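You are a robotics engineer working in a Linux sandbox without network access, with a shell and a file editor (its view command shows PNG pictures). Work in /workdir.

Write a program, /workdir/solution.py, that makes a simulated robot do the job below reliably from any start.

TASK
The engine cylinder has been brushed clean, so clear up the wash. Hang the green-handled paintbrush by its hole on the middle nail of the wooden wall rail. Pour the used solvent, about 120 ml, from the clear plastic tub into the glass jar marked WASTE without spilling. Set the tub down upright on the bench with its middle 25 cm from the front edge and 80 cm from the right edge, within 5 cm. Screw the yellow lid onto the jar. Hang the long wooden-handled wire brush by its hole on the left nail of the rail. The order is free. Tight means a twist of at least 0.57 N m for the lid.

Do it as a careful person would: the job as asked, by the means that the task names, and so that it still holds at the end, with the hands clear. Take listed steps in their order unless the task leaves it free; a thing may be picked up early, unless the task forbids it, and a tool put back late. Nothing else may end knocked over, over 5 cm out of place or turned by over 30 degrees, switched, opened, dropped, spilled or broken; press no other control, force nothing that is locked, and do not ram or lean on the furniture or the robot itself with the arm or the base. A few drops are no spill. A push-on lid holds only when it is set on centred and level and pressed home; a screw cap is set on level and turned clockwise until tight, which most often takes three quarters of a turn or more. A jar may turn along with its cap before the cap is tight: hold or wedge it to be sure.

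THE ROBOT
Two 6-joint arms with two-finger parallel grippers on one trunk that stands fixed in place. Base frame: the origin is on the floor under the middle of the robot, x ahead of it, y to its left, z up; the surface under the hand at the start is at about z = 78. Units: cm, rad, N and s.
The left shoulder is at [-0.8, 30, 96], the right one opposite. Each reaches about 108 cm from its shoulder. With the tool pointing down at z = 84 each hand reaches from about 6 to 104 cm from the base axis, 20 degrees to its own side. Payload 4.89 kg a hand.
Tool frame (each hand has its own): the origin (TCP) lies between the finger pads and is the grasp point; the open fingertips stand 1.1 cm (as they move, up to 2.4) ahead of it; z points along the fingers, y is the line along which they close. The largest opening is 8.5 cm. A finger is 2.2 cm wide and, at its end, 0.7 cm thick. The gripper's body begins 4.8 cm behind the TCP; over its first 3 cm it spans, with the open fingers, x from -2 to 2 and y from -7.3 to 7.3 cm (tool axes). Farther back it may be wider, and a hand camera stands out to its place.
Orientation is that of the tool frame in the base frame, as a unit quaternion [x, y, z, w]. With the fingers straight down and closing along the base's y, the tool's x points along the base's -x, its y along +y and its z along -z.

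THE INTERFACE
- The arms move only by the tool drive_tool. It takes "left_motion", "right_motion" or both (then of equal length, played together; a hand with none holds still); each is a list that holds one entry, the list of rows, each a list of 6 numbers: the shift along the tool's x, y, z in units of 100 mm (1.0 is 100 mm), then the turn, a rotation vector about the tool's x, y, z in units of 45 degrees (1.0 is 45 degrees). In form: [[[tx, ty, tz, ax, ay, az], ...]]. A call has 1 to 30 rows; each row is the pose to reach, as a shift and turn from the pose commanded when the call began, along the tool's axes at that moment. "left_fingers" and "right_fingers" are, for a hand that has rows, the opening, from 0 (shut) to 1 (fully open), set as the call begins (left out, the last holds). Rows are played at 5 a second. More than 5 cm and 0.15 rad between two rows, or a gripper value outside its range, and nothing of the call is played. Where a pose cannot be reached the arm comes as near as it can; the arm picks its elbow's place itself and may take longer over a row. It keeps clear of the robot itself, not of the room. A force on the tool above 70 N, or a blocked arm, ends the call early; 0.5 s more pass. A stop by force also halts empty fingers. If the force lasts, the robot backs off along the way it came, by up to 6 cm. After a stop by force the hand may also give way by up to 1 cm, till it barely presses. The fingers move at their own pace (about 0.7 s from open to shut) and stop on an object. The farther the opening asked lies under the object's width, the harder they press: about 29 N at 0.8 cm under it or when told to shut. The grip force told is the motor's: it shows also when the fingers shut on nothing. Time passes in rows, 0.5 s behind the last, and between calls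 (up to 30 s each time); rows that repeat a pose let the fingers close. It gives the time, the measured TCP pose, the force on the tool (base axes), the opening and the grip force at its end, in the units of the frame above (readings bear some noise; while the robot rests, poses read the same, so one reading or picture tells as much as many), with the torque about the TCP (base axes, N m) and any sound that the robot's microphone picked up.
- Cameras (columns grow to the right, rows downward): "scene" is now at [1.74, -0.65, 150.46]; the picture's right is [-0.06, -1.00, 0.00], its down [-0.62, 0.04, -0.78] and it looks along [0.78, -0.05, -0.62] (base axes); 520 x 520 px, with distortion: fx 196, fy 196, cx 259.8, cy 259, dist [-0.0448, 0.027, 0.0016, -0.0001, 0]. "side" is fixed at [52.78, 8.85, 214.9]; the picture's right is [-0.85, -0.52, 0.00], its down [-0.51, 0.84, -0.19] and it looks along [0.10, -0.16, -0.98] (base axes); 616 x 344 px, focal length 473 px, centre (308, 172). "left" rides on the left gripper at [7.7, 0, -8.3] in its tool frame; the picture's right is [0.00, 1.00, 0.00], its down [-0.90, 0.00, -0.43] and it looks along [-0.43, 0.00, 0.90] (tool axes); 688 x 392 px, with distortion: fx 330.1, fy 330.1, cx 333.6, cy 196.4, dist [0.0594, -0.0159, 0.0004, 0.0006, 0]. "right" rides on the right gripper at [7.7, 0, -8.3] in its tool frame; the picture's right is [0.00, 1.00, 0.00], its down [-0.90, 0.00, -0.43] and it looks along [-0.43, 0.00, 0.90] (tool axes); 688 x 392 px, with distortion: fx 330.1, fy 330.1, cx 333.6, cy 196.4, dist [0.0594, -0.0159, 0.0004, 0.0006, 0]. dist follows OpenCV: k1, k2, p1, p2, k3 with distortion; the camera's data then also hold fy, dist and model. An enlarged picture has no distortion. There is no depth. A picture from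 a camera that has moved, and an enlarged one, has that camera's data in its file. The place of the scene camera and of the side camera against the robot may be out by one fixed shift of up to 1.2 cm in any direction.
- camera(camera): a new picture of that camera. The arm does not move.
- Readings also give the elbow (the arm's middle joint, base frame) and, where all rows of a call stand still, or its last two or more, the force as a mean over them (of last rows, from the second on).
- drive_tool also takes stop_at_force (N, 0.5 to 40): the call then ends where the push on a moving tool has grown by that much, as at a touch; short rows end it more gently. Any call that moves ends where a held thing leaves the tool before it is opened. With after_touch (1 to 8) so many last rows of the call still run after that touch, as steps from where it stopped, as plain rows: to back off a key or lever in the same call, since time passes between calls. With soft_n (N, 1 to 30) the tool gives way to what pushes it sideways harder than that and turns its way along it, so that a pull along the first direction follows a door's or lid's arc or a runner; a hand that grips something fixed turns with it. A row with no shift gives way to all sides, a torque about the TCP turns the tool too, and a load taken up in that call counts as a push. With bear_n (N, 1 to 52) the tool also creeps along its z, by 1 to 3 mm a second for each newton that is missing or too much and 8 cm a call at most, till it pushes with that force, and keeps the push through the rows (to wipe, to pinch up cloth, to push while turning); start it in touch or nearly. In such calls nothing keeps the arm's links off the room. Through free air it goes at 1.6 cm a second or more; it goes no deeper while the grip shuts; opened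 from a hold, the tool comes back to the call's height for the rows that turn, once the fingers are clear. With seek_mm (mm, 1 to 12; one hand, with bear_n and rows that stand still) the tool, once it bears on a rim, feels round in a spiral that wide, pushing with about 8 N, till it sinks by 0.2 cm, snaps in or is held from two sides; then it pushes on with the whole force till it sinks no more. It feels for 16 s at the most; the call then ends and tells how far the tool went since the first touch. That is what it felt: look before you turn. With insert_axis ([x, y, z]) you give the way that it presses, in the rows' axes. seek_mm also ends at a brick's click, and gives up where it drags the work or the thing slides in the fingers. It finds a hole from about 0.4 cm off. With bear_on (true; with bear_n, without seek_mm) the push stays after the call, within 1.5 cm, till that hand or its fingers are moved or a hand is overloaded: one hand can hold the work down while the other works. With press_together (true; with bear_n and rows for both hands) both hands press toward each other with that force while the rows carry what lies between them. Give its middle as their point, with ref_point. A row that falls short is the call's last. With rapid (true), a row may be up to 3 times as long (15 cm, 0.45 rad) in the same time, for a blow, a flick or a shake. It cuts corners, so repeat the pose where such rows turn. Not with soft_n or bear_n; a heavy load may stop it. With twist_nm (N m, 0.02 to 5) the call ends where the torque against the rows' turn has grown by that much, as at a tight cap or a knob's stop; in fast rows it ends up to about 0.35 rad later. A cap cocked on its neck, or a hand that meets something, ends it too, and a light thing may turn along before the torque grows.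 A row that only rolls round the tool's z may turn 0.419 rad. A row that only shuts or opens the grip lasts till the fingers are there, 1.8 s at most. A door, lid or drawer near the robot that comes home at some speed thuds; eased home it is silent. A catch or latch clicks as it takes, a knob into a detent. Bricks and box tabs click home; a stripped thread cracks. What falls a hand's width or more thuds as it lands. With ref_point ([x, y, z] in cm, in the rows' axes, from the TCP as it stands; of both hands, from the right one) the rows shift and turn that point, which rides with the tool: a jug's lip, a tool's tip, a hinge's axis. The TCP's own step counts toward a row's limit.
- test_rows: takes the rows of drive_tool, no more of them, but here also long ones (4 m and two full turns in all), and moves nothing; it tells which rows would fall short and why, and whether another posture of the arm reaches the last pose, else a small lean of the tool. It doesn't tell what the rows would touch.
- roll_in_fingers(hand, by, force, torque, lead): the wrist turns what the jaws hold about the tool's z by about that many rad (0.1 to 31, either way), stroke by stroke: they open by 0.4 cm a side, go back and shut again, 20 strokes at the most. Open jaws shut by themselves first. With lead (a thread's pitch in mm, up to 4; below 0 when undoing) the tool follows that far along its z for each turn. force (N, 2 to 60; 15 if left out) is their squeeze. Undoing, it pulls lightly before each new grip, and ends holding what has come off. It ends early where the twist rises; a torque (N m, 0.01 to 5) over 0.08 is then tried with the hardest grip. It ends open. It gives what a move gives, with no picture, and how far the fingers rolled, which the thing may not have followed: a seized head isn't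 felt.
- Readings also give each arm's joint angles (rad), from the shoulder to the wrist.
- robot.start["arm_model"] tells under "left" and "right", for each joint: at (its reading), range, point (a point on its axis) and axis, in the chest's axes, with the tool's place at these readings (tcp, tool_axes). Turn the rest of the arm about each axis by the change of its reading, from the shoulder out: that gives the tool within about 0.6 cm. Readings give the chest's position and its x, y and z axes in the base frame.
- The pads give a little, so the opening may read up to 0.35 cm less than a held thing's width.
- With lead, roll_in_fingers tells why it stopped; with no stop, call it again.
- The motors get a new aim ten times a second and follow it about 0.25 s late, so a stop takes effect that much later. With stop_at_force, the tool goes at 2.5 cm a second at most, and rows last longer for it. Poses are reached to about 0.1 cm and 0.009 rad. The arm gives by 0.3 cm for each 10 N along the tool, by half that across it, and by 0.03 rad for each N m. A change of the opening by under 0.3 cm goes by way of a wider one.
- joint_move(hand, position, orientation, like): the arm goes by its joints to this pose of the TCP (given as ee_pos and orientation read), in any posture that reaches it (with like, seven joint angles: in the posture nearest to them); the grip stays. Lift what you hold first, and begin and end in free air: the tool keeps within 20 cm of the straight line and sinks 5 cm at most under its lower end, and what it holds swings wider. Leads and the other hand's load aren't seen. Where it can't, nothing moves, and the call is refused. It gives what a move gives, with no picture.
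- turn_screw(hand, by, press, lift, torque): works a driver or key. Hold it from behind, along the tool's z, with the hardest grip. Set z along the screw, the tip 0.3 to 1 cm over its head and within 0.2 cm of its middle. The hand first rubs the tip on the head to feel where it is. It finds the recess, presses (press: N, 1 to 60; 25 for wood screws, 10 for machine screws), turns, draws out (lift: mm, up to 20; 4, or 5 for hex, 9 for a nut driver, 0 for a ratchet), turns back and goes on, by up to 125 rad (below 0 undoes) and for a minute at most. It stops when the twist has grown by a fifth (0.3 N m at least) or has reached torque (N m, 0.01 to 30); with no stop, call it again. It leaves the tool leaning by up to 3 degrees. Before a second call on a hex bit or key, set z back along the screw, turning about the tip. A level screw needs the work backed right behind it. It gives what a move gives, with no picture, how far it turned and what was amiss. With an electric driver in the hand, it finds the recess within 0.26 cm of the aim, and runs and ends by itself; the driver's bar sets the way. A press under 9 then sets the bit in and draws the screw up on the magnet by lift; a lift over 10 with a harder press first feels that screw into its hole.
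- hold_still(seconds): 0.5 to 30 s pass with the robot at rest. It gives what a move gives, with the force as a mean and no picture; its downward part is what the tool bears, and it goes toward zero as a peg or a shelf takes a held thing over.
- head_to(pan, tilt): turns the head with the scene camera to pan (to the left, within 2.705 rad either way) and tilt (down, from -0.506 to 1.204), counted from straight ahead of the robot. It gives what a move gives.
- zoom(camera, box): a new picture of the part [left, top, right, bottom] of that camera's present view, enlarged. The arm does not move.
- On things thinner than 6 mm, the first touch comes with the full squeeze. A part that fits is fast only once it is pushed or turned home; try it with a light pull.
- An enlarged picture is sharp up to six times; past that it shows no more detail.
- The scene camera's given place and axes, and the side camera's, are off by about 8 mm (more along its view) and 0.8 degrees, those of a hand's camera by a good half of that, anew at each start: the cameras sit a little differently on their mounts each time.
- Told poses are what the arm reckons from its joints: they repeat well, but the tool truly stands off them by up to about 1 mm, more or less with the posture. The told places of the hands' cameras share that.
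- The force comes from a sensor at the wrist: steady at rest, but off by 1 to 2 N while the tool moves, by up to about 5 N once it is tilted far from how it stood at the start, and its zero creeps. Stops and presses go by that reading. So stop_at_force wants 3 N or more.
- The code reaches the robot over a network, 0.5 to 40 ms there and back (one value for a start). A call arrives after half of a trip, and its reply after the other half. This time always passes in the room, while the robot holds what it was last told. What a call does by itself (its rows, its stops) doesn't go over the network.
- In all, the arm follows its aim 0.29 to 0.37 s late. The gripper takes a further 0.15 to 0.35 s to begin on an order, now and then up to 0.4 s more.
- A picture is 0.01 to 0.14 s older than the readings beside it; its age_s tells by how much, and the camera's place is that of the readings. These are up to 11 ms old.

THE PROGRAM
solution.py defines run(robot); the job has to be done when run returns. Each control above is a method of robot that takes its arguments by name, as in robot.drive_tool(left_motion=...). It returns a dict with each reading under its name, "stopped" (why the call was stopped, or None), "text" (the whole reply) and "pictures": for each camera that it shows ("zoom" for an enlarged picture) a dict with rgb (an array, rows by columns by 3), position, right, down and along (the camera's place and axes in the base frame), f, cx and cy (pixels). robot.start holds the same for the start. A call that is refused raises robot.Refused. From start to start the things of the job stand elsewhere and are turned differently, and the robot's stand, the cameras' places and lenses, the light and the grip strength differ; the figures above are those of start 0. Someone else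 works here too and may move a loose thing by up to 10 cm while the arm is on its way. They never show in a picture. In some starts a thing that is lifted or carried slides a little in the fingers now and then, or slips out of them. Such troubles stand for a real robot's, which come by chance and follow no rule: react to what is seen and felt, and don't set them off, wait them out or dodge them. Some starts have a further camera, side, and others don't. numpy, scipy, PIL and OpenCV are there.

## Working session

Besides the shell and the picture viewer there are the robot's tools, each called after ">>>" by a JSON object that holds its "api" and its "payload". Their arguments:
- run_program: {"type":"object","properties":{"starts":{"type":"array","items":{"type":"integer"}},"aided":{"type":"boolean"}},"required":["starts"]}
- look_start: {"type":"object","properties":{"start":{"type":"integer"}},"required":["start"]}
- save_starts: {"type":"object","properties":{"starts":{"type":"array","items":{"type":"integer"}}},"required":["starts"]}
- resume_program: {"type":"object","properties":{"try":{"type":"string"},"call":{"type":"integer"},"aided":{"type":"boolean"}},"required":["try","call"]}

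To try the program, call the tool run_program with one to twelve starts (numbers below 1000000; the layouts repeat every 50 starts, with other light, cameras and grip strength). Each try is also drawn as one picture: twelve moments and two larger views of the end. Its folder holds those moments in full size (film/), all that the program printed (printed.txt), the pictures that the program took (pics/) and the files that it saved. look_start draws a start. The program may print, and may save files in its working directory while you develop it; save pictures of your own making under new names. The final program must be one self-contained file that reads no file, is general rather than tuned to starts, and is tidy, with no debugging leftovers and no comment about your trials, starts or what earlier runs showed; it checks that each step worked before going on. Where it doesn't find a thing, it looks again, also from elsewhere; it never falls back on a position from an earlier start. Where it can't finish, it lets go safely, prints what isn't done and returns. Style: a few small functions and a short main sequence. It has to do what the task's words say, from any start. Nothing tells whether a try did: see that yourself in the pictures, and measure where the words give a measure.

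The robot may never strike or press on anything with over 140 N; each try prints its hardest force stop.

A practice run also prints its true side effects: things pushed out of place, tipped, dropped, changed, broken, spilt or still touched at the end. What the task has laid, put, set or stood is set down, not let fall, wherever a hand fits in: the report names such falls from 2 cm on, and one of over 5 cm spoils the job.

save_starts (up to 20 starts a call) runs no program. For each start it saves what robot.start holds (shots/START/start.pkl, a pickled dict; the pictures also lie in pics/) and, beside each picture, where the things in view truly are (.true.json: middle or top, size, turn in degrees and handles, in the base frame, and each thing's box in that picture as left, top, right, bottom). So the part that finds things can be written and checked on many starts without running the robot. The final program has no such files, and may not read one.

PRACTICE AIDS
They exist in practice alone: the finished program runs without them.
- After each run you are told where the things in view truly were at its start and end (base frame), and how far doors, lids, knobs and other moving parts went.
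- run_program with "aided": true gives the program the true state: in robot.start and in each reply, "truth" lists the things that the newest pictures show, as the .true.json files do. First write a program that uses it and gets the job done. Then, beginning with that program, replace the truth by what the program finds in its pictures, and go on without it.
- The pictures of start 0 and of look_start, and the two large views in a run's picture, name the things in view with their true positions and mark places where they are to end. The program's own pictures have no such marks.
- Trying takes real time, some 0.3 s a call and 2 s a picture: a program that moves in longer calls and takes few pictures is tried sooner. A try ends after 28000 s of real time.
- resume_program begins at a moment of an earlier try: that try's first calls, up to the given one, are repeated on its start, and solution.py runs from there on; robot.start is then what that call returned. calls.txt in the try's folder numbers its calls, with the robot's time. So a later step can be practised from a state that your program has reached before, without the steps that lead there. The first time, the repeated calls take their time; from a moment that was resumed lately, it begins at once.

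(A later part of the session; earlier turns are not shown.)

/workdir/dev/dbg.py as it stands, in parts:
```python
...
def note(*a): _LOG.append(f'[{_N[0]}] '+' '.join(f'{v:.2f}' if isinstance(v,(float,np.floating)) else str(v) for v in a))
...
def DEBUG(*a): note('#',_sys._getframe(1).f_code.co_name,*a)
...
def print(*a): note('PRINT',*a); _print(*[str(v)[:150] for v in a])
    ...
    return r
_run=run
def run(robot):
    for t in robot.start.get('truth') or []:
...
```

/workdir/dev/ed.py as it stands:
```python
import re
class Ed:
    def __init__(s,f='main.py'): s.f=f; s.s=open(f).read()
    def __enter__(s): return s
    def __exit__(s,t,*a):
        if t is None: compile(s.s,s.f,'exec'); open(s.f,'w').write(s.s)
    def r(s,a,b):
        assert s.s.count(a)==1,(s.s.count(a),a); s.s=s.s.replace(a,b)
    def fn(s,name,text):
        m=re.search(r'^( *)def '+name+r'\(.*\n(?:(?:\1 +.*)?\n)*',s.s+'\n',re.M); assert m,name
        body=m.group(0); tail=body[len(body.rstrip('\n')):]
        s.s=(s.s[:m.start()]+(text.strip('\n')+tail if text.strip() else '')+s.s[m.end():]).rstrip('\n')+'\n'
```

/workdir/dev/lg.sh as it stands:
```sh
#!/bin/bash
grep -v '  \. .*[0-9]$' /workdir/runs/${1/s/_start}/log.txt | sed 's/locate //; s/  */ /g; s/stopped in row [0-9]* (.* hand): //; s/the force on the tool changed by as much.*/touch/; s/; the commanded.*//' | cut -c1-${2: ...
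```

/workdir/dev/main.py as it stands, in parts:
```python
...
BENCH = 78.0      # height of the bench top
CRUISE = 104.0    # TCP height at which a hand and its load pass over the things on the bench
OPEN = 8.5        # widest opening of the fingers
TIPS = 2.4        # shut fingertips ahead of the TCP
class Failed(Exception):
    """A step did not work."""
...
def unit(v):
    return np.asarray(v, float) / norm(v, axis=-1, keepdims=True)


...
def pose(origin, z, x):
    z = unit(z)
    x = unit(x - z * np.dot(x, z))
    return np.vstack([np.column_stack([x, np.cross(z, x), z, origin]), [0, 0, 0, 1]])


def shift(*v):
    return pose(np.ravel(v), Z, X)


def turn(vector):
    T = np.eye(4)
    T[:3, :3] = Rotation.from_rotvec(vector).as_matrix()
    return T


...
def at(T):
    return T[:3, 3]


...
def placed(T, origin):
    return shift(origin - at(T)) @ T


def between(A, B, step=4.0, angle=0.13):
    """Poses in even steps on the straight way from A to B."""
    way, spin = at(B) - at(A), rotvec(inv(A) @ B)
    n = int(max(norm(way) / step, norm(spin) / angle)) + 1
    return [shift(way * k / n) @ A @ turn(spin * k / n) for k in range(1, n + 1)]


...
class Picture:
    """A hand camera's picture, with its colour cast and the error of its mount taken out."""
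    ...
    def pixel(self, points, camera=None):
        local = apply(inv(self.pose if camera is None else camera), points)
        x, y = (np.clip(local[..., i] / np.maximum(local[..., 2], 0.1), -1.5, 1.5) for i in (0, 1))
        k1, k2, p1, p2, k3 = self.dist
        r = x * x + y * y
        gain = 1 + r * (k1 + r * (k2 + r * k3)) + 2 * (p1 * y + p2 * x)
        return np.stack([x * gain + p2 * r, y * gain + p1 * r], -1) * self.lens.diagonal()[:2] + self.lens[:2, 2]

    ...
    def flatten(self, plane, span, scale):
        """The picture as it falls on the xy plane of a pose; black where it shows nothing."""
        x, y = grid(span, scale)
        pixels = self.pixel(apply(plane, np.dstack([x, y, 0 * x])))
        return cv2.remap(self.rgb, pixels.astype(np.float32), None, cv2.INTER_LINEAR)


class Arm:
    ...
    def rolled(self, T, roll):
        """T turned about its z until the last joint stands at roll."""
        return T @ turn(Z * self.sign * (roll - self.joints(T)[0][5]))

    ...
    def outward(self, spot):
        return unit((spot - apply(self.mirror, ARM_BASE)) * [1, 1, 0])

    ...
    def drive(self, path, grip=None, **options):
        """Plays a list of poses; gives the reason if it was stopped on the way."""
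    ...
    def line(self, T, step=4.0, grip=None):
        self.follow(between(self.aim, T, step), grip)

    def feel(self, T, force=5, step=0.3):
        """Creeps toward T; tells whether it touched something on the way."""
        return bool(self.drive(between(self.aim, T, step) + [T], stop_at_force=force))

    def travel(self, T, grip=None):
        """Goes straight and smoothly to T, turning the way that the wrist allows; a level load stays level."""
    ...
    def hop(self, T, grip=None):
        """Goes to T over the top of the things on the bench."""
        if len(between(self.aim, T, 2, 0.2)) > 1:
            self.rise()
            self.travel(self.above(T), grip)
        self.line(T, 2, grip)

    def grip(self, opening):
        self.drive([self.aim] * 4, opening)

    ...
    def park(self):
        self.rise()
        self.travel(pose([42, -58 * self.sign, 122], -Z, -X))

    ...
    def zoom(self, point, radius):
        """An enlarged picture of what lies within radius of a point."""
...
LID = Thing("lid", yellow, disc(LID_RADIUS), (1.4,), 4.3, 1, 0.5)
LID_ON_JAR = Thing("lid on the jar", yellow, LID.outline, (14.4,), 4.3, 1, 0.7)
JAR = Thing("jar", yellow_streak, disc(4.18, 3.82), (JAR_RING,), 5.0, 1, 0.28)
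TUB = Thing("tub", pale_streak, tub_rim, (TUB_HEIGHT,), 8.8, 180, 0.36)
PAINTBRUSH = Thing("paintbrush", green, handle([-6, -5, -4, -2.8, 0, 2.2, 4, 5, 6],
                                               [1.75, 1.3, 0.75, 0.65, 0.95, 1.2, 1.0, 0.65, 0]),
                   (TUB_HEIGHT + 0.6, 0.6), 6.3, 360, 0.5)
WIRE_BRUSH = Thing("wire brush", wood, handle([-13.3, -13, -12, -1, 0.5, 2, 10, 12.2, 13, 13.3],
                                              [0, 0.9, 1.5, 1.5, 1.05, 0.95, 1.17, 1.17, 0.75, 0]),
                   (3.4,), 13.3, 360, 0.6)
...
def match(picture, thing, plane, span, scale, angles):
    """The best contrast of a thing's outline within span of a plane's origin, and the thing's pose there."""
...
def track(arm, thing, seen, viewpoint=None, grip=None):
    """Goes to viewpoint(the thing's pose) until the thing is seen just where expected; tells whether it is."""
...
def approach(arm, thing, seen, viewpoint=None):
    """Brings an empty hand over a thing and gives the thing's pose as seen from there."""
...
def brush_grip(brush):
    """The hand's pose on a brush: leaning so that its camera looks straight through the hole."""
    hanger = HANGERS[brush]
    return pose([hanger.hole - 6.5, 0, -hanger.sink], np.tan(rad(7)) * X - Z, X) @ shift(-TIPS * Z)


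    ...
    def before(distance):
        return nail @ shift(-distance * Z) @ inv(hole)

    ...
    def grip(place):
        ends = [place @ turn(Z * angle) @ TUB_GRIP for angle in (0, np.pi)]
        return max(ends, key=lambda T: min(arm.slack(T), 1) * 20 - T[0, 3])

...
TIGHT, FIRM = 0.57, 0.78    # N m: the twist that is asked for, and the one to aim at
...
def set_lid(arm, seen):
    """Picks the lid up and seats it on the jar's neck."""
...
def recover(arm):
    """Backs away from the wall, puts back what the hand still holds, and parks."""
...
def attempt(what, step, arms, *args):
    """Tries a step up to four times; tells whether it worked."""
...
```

View /tmp/a.png

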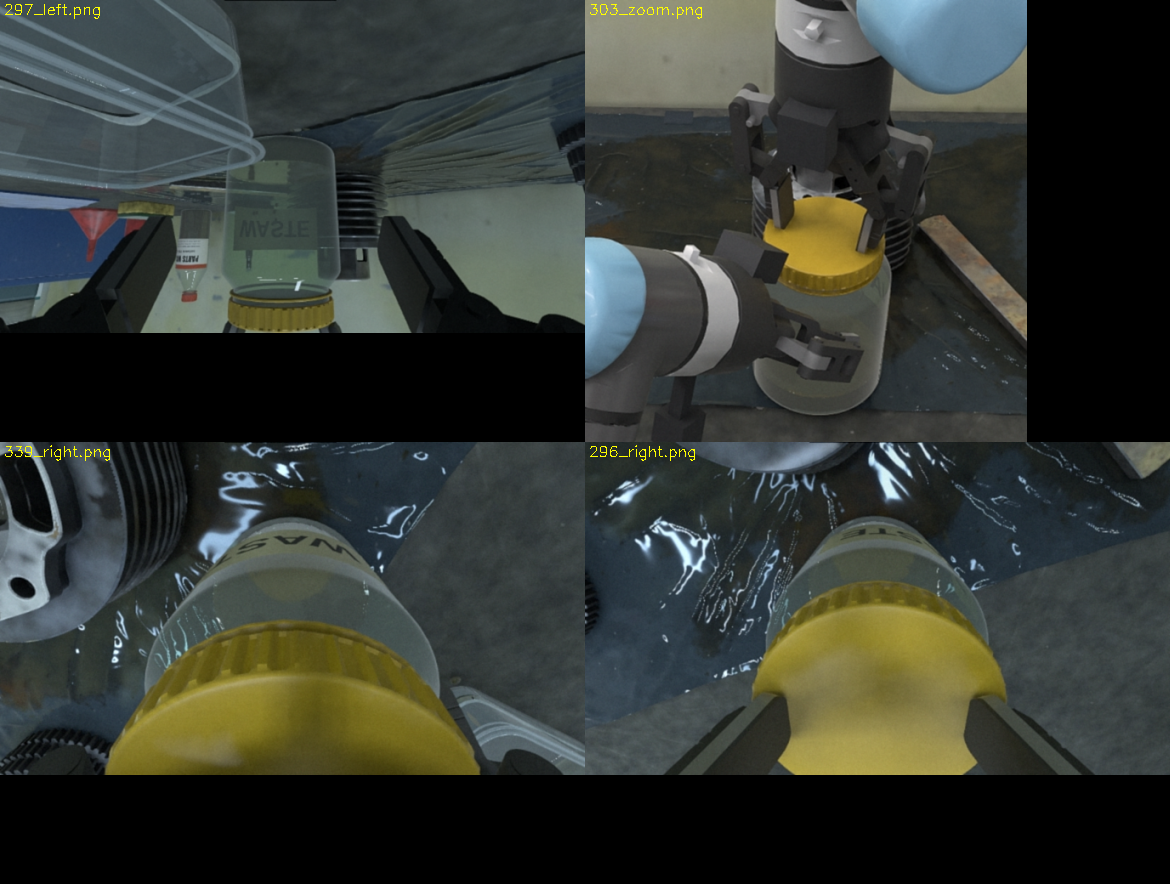

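```bash
cd /workdir/dev; cat > t7.py <<'E'
def run(robot):
    R=Arm(robot,'right'); L=Arm(robot,'left'); L.park()
    eye=np.array(robot.start['pictures']['scene']['position']); p=np.array([80,-10,112.]); v=unit(p-eye); x=unit(np.cross(v,Z)); z=np.cross(x,v); z=z*-np.sign(z[2])
    R.travel(pose(p+10*z,z,x))
    P=Picture(robot.camera(camera='scene')['pictures']['scene'],np.eye(4),np.ones(3)); c=P.pixel(p)
    P=Picture(robot.zoom(camera='scene',box=[int(v) for v in (*(c-40),*(c+40))])['pictures']['zoom'],np.eye(4),np.ones(3))
    im=P.flatten(R.pose@shift(0,0,-10)@turn(X*np.pi/2),15,24); im=np.uint8(np.clip(im*1.5,0,255))[...,::-1].copy()
    for k in range(0,721,24):
        c=(0,0,255) if k%120==0 else (200,200,0)
        im[k,::4]=c; im[::4,k]=c
    cv2.imwrite('hand.png',im)
E
cat main.py t7.py dbg.py > ../solution.py
```

```text
(no output)
```

>>> {"api": "run_program", "payload": {"starts": [22], "aided": true}}

```text
start 22: the program ran to its end; ended at 10 s after 4 calls; force stops 0; side effects: none; picture: runs/030_start22/film.png
truly, at the start (base frame, cm): pale bristled brush middle [79.3, -22.4, 84.1], turned 54.0 degrees; middle nail top [99.5, -2.0, 130.4], turned -90.0 degrees; wash tub middle [84.7, -22.8, 80.7], turned -144.0 degrees; waste jar middle [67.5, -4.2, 84.9], turned 47.0 degrees; wash bench top [62.2, 0.0, 78.0], turned -90.0 degrees; wire brush middle [57.0, 34.3, 80.0], turned -28.0 degrees; left nail top [99.5, 9.0, 130.4], turned -90.0 degrees
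truly, at the end (base frame, cm): pale bristled brush middle [79.3, -22.4, 84.1], turned 54.0 degrees; middle nail top [99.5, -2.0, 130.4], turned -90.0 degrees; wash tub middle [84.7, -22.8, 80.7], turned -144.0 degrees; waste jar middle [67.5, -4.2, 84.9], turned 47.0 degrees; wash bench top [62.2, 0.0, 78.0], turned -90.0 degrees; wire brush middle [57.0, 34.3, 80.0], turned -28.0 degrees; left nail top [99.5, 9.0, 130.4], turned -90.0 degrees; cylinder barrel middle [82.1, -6.4, 84.3], turned -90.0 degrees; rusty flat bar middle [76.8, -19.0, 78.5], turned -152.0 degrees; gear axle middle [93.3, -31.8, 84.8], turned -90.0 degrees; smallest gear middle [78.0, 20.6, 82.5], turned -62.0 degrees; cluster gear middle [93.3, -31.8, 82.3], turned -90.0 degrees; small gear middle [78.0, 20.6, 81.2], turned -85.0 degrees; large gear middle [78.1, 20.9, 79.9], turned -40.0 degrees; largest gear middle [77.5, 21.0, 78.6], turned -80.0 degrees; piston middle [91.1, 22.0, 81.9], turned -82.0 degrees
truly, parts that move: parts scale tare button slides from 0 (shut) to 2 (open) mm: -0 at the start, -0 to -0 on the way, -0 at the end
```

View /workdir/runs/030_start22/hand.png

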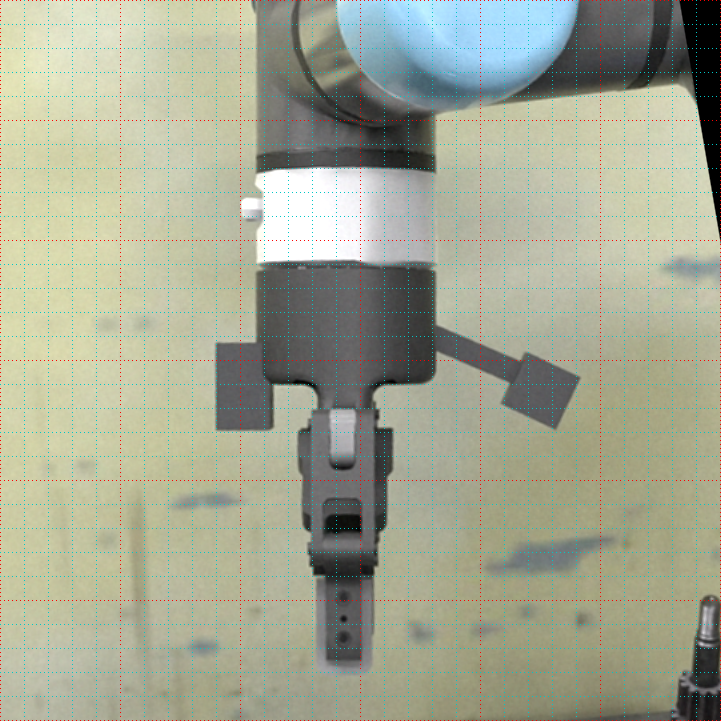

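```bash
cd /workdir/dev; cp main.py main_v1.py; python - <<'E'
from ed import Ed
with Ed() as e:
    e.r('''TIGHT, FIRM = 0.57, 0.78    # N m: the twist that is asked for, and the one to aim at
BEARING = 57                # N: the push that keeps the fingers from slipping and the jar from turning
''','''SNUG, TIGHT, FIRM = 0.2, 0.57, 0.78    # N m: the twist of a lid that is run down, the one asked for, the one to aim at
''')
    e.fn('bear_down','''
def bear_down(arm, rest, push):
    """Nudges the hand until it pushes straight down with so many newtons."""
    for _ in range(14):
        excess = arm.force - rest - push * Z
        if abs(excess[2]) < 3.5 and norm(excess[:2]) < 7:
            return
        arm.drive(between(arm.aim, shift(np.clip(excess * [0.008, 0.008, 0.025], -0.7, 0.7)) @ arm.aim, 0.2))


def wedge(arm, jar, distance):
    """The pose of an open hand that has a distance to go till both its fingertips lie against the jar's side."""
    out = arm.outward(at(jar))
    return pose([*jar[:2, 3], BENCH + 8.8] - (3.7 + distance) * out, np.tan(rad(52)) * out - Z, -Z)


def steady(arm, jar):
    """Wedges the jar between the open fingers and keeps pushing."""
    arm.line(wedge(arm, jar, 1.5), 1)
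    if not arm.feel(wedge(arm, jar, -1), 4, 0.15):
        raise Failed("the fingers did not meet the jar")
    arm.drive([arm.aim] * 10, bear_n=7, bear_on=True, insert_axis=list(arm.outward(at(jar)) @ arm.aim[:3, :3]))
''')
    e.fn('tighten','''
def tighten(arm, lid, helper=None):
    """Turns the lid clockwise under two fingertips until it is firm or slips; gives the greatest twist it took."""
    start = shift(3.5 * Z) @ lid
    arm.hop(start, 5.5)
    rest, no_twist = arm.force, arm.moment[2]
    if not arm.feel(shift(Z) @ lid, 6, 0.15):
        raise Failed("the fingers did not meet the lid")
    if helper:
        bear_down(arm, rest, 59)
        steady(helper, lid)
    twists, turned = [SNUG if helper else 0], 0
    while turned < (0.7 if helper else 5.6) and max(twists) < FIRM:
        push, step = (30, 0.2) if max(twists) < SNUG else (59, 0.04)
        bear_down(arm, rest, push)
        arm.drive([arm.aim @ turn(Z * step * part) for part in (0.5, 1)])
        turned += step
        twists.append(arm.moment[2] - no_twist)
        if max(twists[:-5], default=0) > max(SNUG, max(twists) - 0.04):
            break
    if helper:
        helper.withdraw(wedge(helper, lid, 6))
    arm.withdraw(placed(arm.aim, at(start)))
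    DEBUG(turned, np.array(twists[-14:]))
    return max(twists)
''')
    e.fn('close_jar','''
def close_jar(arms, seen):
    right, left = arms
    if LID_ON_JAR not in seen or not track(right, LID_ON_JAR, seen, grip=OPEN):
        set_lid(right, seen)
    lid = approach(right, LID_ON_JAR, seen)
    twist = tighten(right, right.rolled(pose(at(lid), -Z, X), -2.9))
    if SNUG < twist < FIRM - 0.08:
        lid = approach(right, LID_ON_JAR, seen)
        lid = pose(at(lid), -Z, left.outward(at(lid))) @ turn(-0.3 * Z)
        right.hop(shift(12 * Z) @ lid)
        left.hop(wedge(left, lid, 8), OPEN)
        twist = max(twist, tighten(right, lid, left))
    if twist < TIGHT + 0.05:
        raise Failed(f"the lid took a twist of only {twist:.2f} N m")
''')
    e.r('''    def travel(self, T, grip=None):''','''    def withdraw(self, T):
        """Eases out of a contact; fingers that come free stop a call, so it goes on after a stop."""
        for _ in range(4):
            if not self.drive(between(self.aim, T, 0.3)):
                return

    def travel(self, T, grip=None):''')
    e.r("    recover(arms[0])\n    results","    for arm in reversed(arms):\n        recover(arm)\n    results")
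    e.r("    arm.drive(between(arm.aim, shift(4 * Z) @ arm.aim, 0.5))\n","    arm.withdraw(shift(4 * Z) @ arm.aim)\n")
    e.r("arm.drive(between(arm.aim, shift(-3 * X) @ arm.aim, 0.3))","arm.withdraw(shift(-3 * X) @ arm.aim)")
    e.r("arm.drive(between(arm.aim, before(3), 0.4))","arm.withdraw(before(3))")
    e.r("(3.4,), 13.3, 360, 0.6)","(3.4, 0.7), 13.3, 360, 0.58)")
    e.r("    grip = place @ brush_grip(brush)\n","    grip = place @ brush_grip(brush)\n    grip[2, 3] = max(grip[2, 3], BENCH + TIPS + 0.25)\n")
    e.r("        if arm.aim[0, 2] > 0.7:\n","        if arm.aim[0, 2] > 0.7 and arm.aim[2, 3] > CRUISE:\n")
E
cat > t8.py <<'E'
def run(robot):
    robot.start['pictures']={s:robot.camera(camera=s)['pictures'][s] for s in ('left','right')}
    arms=Arm(robot,'right'),Arm(robot,'left')
    seen={LID_ON_JAR:shift(*TRUTH['lid']['centre'][:2],92.4)}
    attempt('lid',close_jar,arms,seen)
    for a in arms[::-1]: recover(a)
E
cat main.py t8.py dbg.py > ../solution.py
```

```text
(no output)
```

>>> {"api": "resume_program", "payload": {"try": "024_start22", "call": 194, "aided": true}}

```text
start 22: the program ran to its end; ended at 641 s after 83 calls; force stops 0; side effects: none; picture: runs/031_start22/film.png
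truly, at the start (base frame, cm): pale bristled brush middle [79.3, -22.4, 84.1], turned 54.0 degrees; middle nail top [99.5, -2.0, 130.4], turned -90.0 degrees; wash tub middle [84.7, -22.8, 80.7], turned -144.0 degrees; waste jar middle [67.5, -4.2, 84.9], turned 47.0 degrees; wash bench top [62.2, 0.0, 78.0], turned -90.0 degrees; wire brush middle [57.0, 34.3, 80.0], turned -28.0 degrees; left nail top [99.5, 9.0, 130.4], turned -90.0 degrees
truly, at the end (base frame, cm): pale bristled brush middle [99.8, -2.1, 122.7], turned -165.0 degrees; middle nail top [99.5, -2.0, 130.4], turned -90.0 degrees; wash tub middle [47.1, 0.2, 80.7], turned 180.0 degrees; waste jar middle [67.5, -4.3, 84.9], turned 47.0 degrees; wash bench top [62.2, 0.0, 78.0], turned -90.0 degrees; wire brush middle [100.2, 8.8, 117.7], turned -174.0 degrees; left nail top [99.5, 9.0, 130.4], turned -90.0 degrees; parts scale tare button middle [49.9, 64.5, 79.9], slid to -0.0 (shut 0.0, open 0.2); vice jaw middle [21.9, -69.0, 85.0], slid to 0.0 (shut 0.0, open 8.0)
truly, parts that move: parts scale tare button slides from 0 (shut) to 2 (open) mm: -0 at the start, -0 to -0 on the way, -0 at the end; vice jaw slides from 0 (shut) to 80 (open) mm: 0 at the start, 0 to 0 on the way, 0 at the end
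Trouble with lid: the jar is nowhere to be seen
Trouble with lid: the jar is nowhere to be seen
Trouble with lid: the jar is nowhere to be seen
Trouble with lid: the jar is nowhere to be seen
```

>>> {"api": "resume_program", "payload": {"try": "024_start12", "call": 241, "aided": true}}

```text
start 12: the program ran to its end; ended at 702 s after 77 calls; force stops 0; side effects: none; picture: runs/032_start12/film.png
truly, at the start (base frame, cm): pale bristled brush middle [84.3, -27.4, 84.1], turned 54.0 degrees; middle nail top [104.5, -7.0, 130.4], turned -90.0 degrees; wash tub middle [89.7, -27.8, 80.7], turned -144.0 degrees; waste jar middle [55.9, -47.4, 84.9], turned -81.0 degrees; wash bench top [67.3, -5.0, 78.0], turned -90.0 degrees; wire brush middle [68.8, 27.3, 80.0], turned -7.0 degrees; left nail top [104.5, 4.0, 130.4], turned -90.0 degrees
truly, at the end (base frame, cm): pale bristled brush middle [104.5, -7.1, 122.8], turned -167.0 degrees; middle nail top [104.5, -7.0, 130.4], turned -90.0 degrees; wash tub middle [52.2, -5.4, 80.7], turned 180.0 degrees; waste jar middle [55.9, -47.6, 84.9], turned -87.0 degrees; wash bench top [67.3, -5.0, 78.0], turned -90.0 degrees; wire brush middle [62.9, 34.6, 79.8], turned -1.0 degrees; left nail top [104.5, 4.0, 130.4], turned -90.0 degrees; lid middle [55.9, -47.6, 91.4], turned -14.0 degrees; vice jaw middle [27.0, -74.0, 85.0], slid to 0.0 (shut 0.0, open 8.0); parts scale tare button middle [54.9, 59.5, 79.9], slid to -0.0 (shut 0.0, open 0.2)
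truly, parts that move: parts scale tare button slides from 0 (shut) to 2 (open) mm: -0 at the start, -0 to -0 on the way, -0 at the end; vice jaw slides from 0 (shut) to 80 (open) mm: 0 at the start, 0 to 0 on the way, 0 at the end
```

```bash
cd /workdir/dev; ./lg.sh 031s22; ./lg.sh 032s12
```

```text
[4] lid on the jar 13 c 0.65 NONE [67.81 -3.92 92.4 ] err [0.31 0.38]
[7] jar 45 c 0.17 NONE [ 81.44 -31.38 90.4 ] err [ 13.94 -27.07]
[10] jar 45 c 0.22 NONE [ 86.12 -30.88 90.4 ] err [ 18.62 -26.57]
[13] jar 45 c 0.13 NONE [67. 13.44 90.4 ] err [-0.5 17.74]
[16] jar 45 c 0.18 NONE [ 83.88 -26.25 90.4 ] err [ 16.38 -21.95]
[19] jar 45 c 0.16 NONE [ 82. -35.12 90.4 ] err [ 14.5 -30.82]
[19] PRINT Trouble with lid: the jar is nowhere to be seen
[24] lid on the jar 13 c 0.69 NONE [67.75 -3.92 92.4 ] err [0.25 0.38]
[27] jar 45 c 0.15 NONE [ 81.5 -31.31 90.4 ] err [ 14. -27.01]
[30] jar 45 c 0.22 NONE [ 86.06 -30.88 90.4 ] err [ 18.56 -26.57]
[33] jar 45 c 0.12 NONE [66.94 13.44 90.4 ] err [-0.56 17.74]
[36] jar 45 c 0.20 NONE [ 83.88 -26.25 90.4 ] err [ 16.38 -21.95]
[39] jar 45 c 0.16 NONE [ 82.06 -35.12 90.4 ] err [ 14.56 -30.82]
[39] PRINT Trouble with lid: the jar is nowhere to be seen
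[44] lid on the jar 13 c 0.68 NONE [67.81 -3.92 92.4 ] err [0.31 0.38]
[47] jar 45 c 0.19 NONE [68.5 10.69 90.4 ] err [ 1. 14.99]
[50] jar 45 c 0.20 NONE [ 86.12 -30.88 90.4 ] err [ 18.62 -26.57]
[53] jar 45 c 0.14 NONE [67. 13.38 90.4 ] err [-0.5 17.68]
[56] jar 45 c 0.19 NONE [ 83.88 -26.19 90.4 ] err [ 16.38 -21.89]
[59] jar 45 c 0.16 NONE [ 82.06 -35.06 90.4 ] err [ 14.56 -30.76]
[59] PRINT Trouble with lid: the jar is nowhere to be seen
[64] lid on the jar 13 c 0.67 NONE [67.75 -3.92 92.4 ] err [0.25 0.38]
[67] jar 45 c 0.15 NONE [ 81.56 -31.31 90.4 ] err [ 14.06 -27.01]
[70] jar 45 c 0.22 NONE [ 86.12 -30.88 90.4 ] err [ 18.62 -26.57]
[73] jar 45 c 0.11 NONE [67.06 13.44 90.4 ] err [-0.44 17.74]
[76] jar 45 c 0.20 NONE [ 83.88 -26.25 90.4 ] err [ 16.38 -21.95]
[79] jar 45 c 0.14 NONE [ 82.06 -35.12 90.4 ] err [ 14.56 -30.82]
[79] PRINT Trouble with lid: the jar is nowhere to be seen
[83] cpu 2.40
[4] lid on the jar 13 c 0.83 ok [ 55.77 -47.77 92.4 ] err [-0.12 -0.38]
[6] lid on the jar 13 c 0.82 ok [ 55.77 -47.77 92.4 ] err [-0.12 -0.38]
[10] . r 18 t 610.00 [55.81, -47.78, 94.47] F [-0.4, -0.9, 0.9] Mz 0.02 gap 5.52 0.20 !! touch
[72] . r 30 t 687.50 [55.72, -47.62, 94.12] F [-0.1, 0.4, 0.2] Mz 0.00 gap 5.76 0.00 !! the held thing left the tool
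[73] # tighten 4.88 [0.11 0.33 0.26 0.32 0.47 0.63 0.65 0.67 0.72 0.66 0.55 0.69 0.6 0.68]
[77] cpu 0.53
```

```bash
cd /workdir/dev; cat > con.py <<'E'
import sys,re,glob,collections
D=collections.defaultdict(list)
for r in sys.argv[1:]:
  for f in glob.glob(f'/workdir/runs/{r}_start*/log.txt'):
    s=f.split('start')[1].split('/')[0]
    for l in open(f):
        m=re.match(r'\[(\d+)\] locate (.*) (\d+) c (\S+) (\w+)',l)
        if m: D[m[2],m[3],m[5]].append((float(m[4]),f'{s}:{m[1]}'))
for k in sorted(D):
    v=sorted(D[k],reverse=k[2]=='NONE'); print(k,len(v),'med',v[len(v)//2][0],' '.join(f'{a}@{b}' for a,b in v[:4]))
E
python con.py 024; python - <<'E'
from ed import Ed
with Ed('dbg.py') as e:
    e.r("_run=run\n",'''import pickle as _pk
_attempt=attempt; _THINGS={t.name:t for t in (LID,LID_ON_JAR,JAR,TUB,PAINTBRUSH,WIRE_BRUSH)}; _S=[]
def _save():
    arms,seen=_S
    return repr(({getattr(k,'name',k):np.round(v,5).tolist() for k,v in seen.items()},[(a.mount_error.round(6).tolist(),a.cast.tolist()) for a in arms]))
def attempt(what,step,arms,seen,*a):
    _S[:]=arms,seen; open('state.txt','a').write(f'{_N[0]} {what}|{_save()}\\n'); note('STEP',what)
    return _attempt(what,step,arms,seen,*a)
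def restore(robot,state):
    robot.start['pictures']={s:robot.camera(camera=s)['pictures'][s] for s in ('left','right')}
    robot.start.update({k:v for k,v in robot.hold_still(seconds=0.5).items() if k!='pictures'})
    arms=Arm(robot,'right'),Arm(robot,'left')
    for a,(m,c) in zip(arms,state[1]): a.mount_error,a.cast=np.array(m),np.array(c)
    return arms,{_THINGS.get(k,k):np.array(v) for k,v in state[0].items()}
_run=run
''')
E
cat > rs.sh <<'E'
#!/bin/bash
# rs.sh 033s5 'the lid' 'python statements using arms, seen'
st=$(grep -m1 " $2|" /workdir/runs/${1/s/_start}/state.txt)
cd /workdir/dev
{ cat main.py; printf 'def run(robot):\n    arms,seen=restore(robot,%s)\n' "${st#*|}"; echo "$3" | sed 's/^/    /'; echo '    for a in arms[::-1]: recover(a)'; cat dbg.py; } > ../solution.py
echo "step began at call ${st%% *}"
E
chmod +x rs.sh; cat main.py dbg.py > ../solution.py
```

```text
('jar', '13', 'ok') 40 med 0.79 0.44@15:155 0.55@22:153 0.55@3:177 0.56@12:200
('jar', '45', 'ok') 8 med 0.76 0.45@22:25 0.73@15:25 0.75@12:25 0.75@4:25
('lid', '13', 'ok') 26 med 0.9 0.63@22:10 0.64@15:10 0.74@12:10 0.75@3:34
('lid', '45', 'ok') 8 med 0.85 0.66@15:7 0.72@3:7 0.8@12:7 0.81@4:7
('lid on the jar', '13', 'ok') 12 med 0.95 0.82@3:218 0.91@22:263 0.92@22:194 0.92@4:212
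('paintbrush', '13', 'ok') 10 med 0.88 0.87@12:61 0.87@35:61 0.87@4:80 0.87@7:61
('paintbrush', '45', 'ok') 8 med 0.58 0.53@12:27 0.56@35:27 0.57@4:27 0.57@7:27
('tub', '13', 'ok') 25 med 0.64 0.57@4:160 0.58@12:189 0.58@15:144 0.58@22:142
('tub', '45', 'NONE') 3 med 0.32 0.35@4:151 0.32@15:135 0.27@12:180
('tub', '45', 'ok') 8 med 0.57 0.37@3:157 0.51@22:136 0.53@31:134 0.56@7:134
('wire brush', '13', 'NONE') 3 med 0.6 0.6@12:145 0.6@12:132 0.55@12:117
('wire brush', '13', 'ok') 11 med 0.88 0.61@12:152 0.61@12:168 0.62@12:130 0.84@7:99
('wire brush', '45', 'NONE') 3 med 0.58 0.58@12:124 0.58@12:121 0.56@3:49
('wire brush', '45', 'ok') 10 med 0.76 0.62@12:127 0.66@31:47 0.68@35:47 0.75@22:47
```

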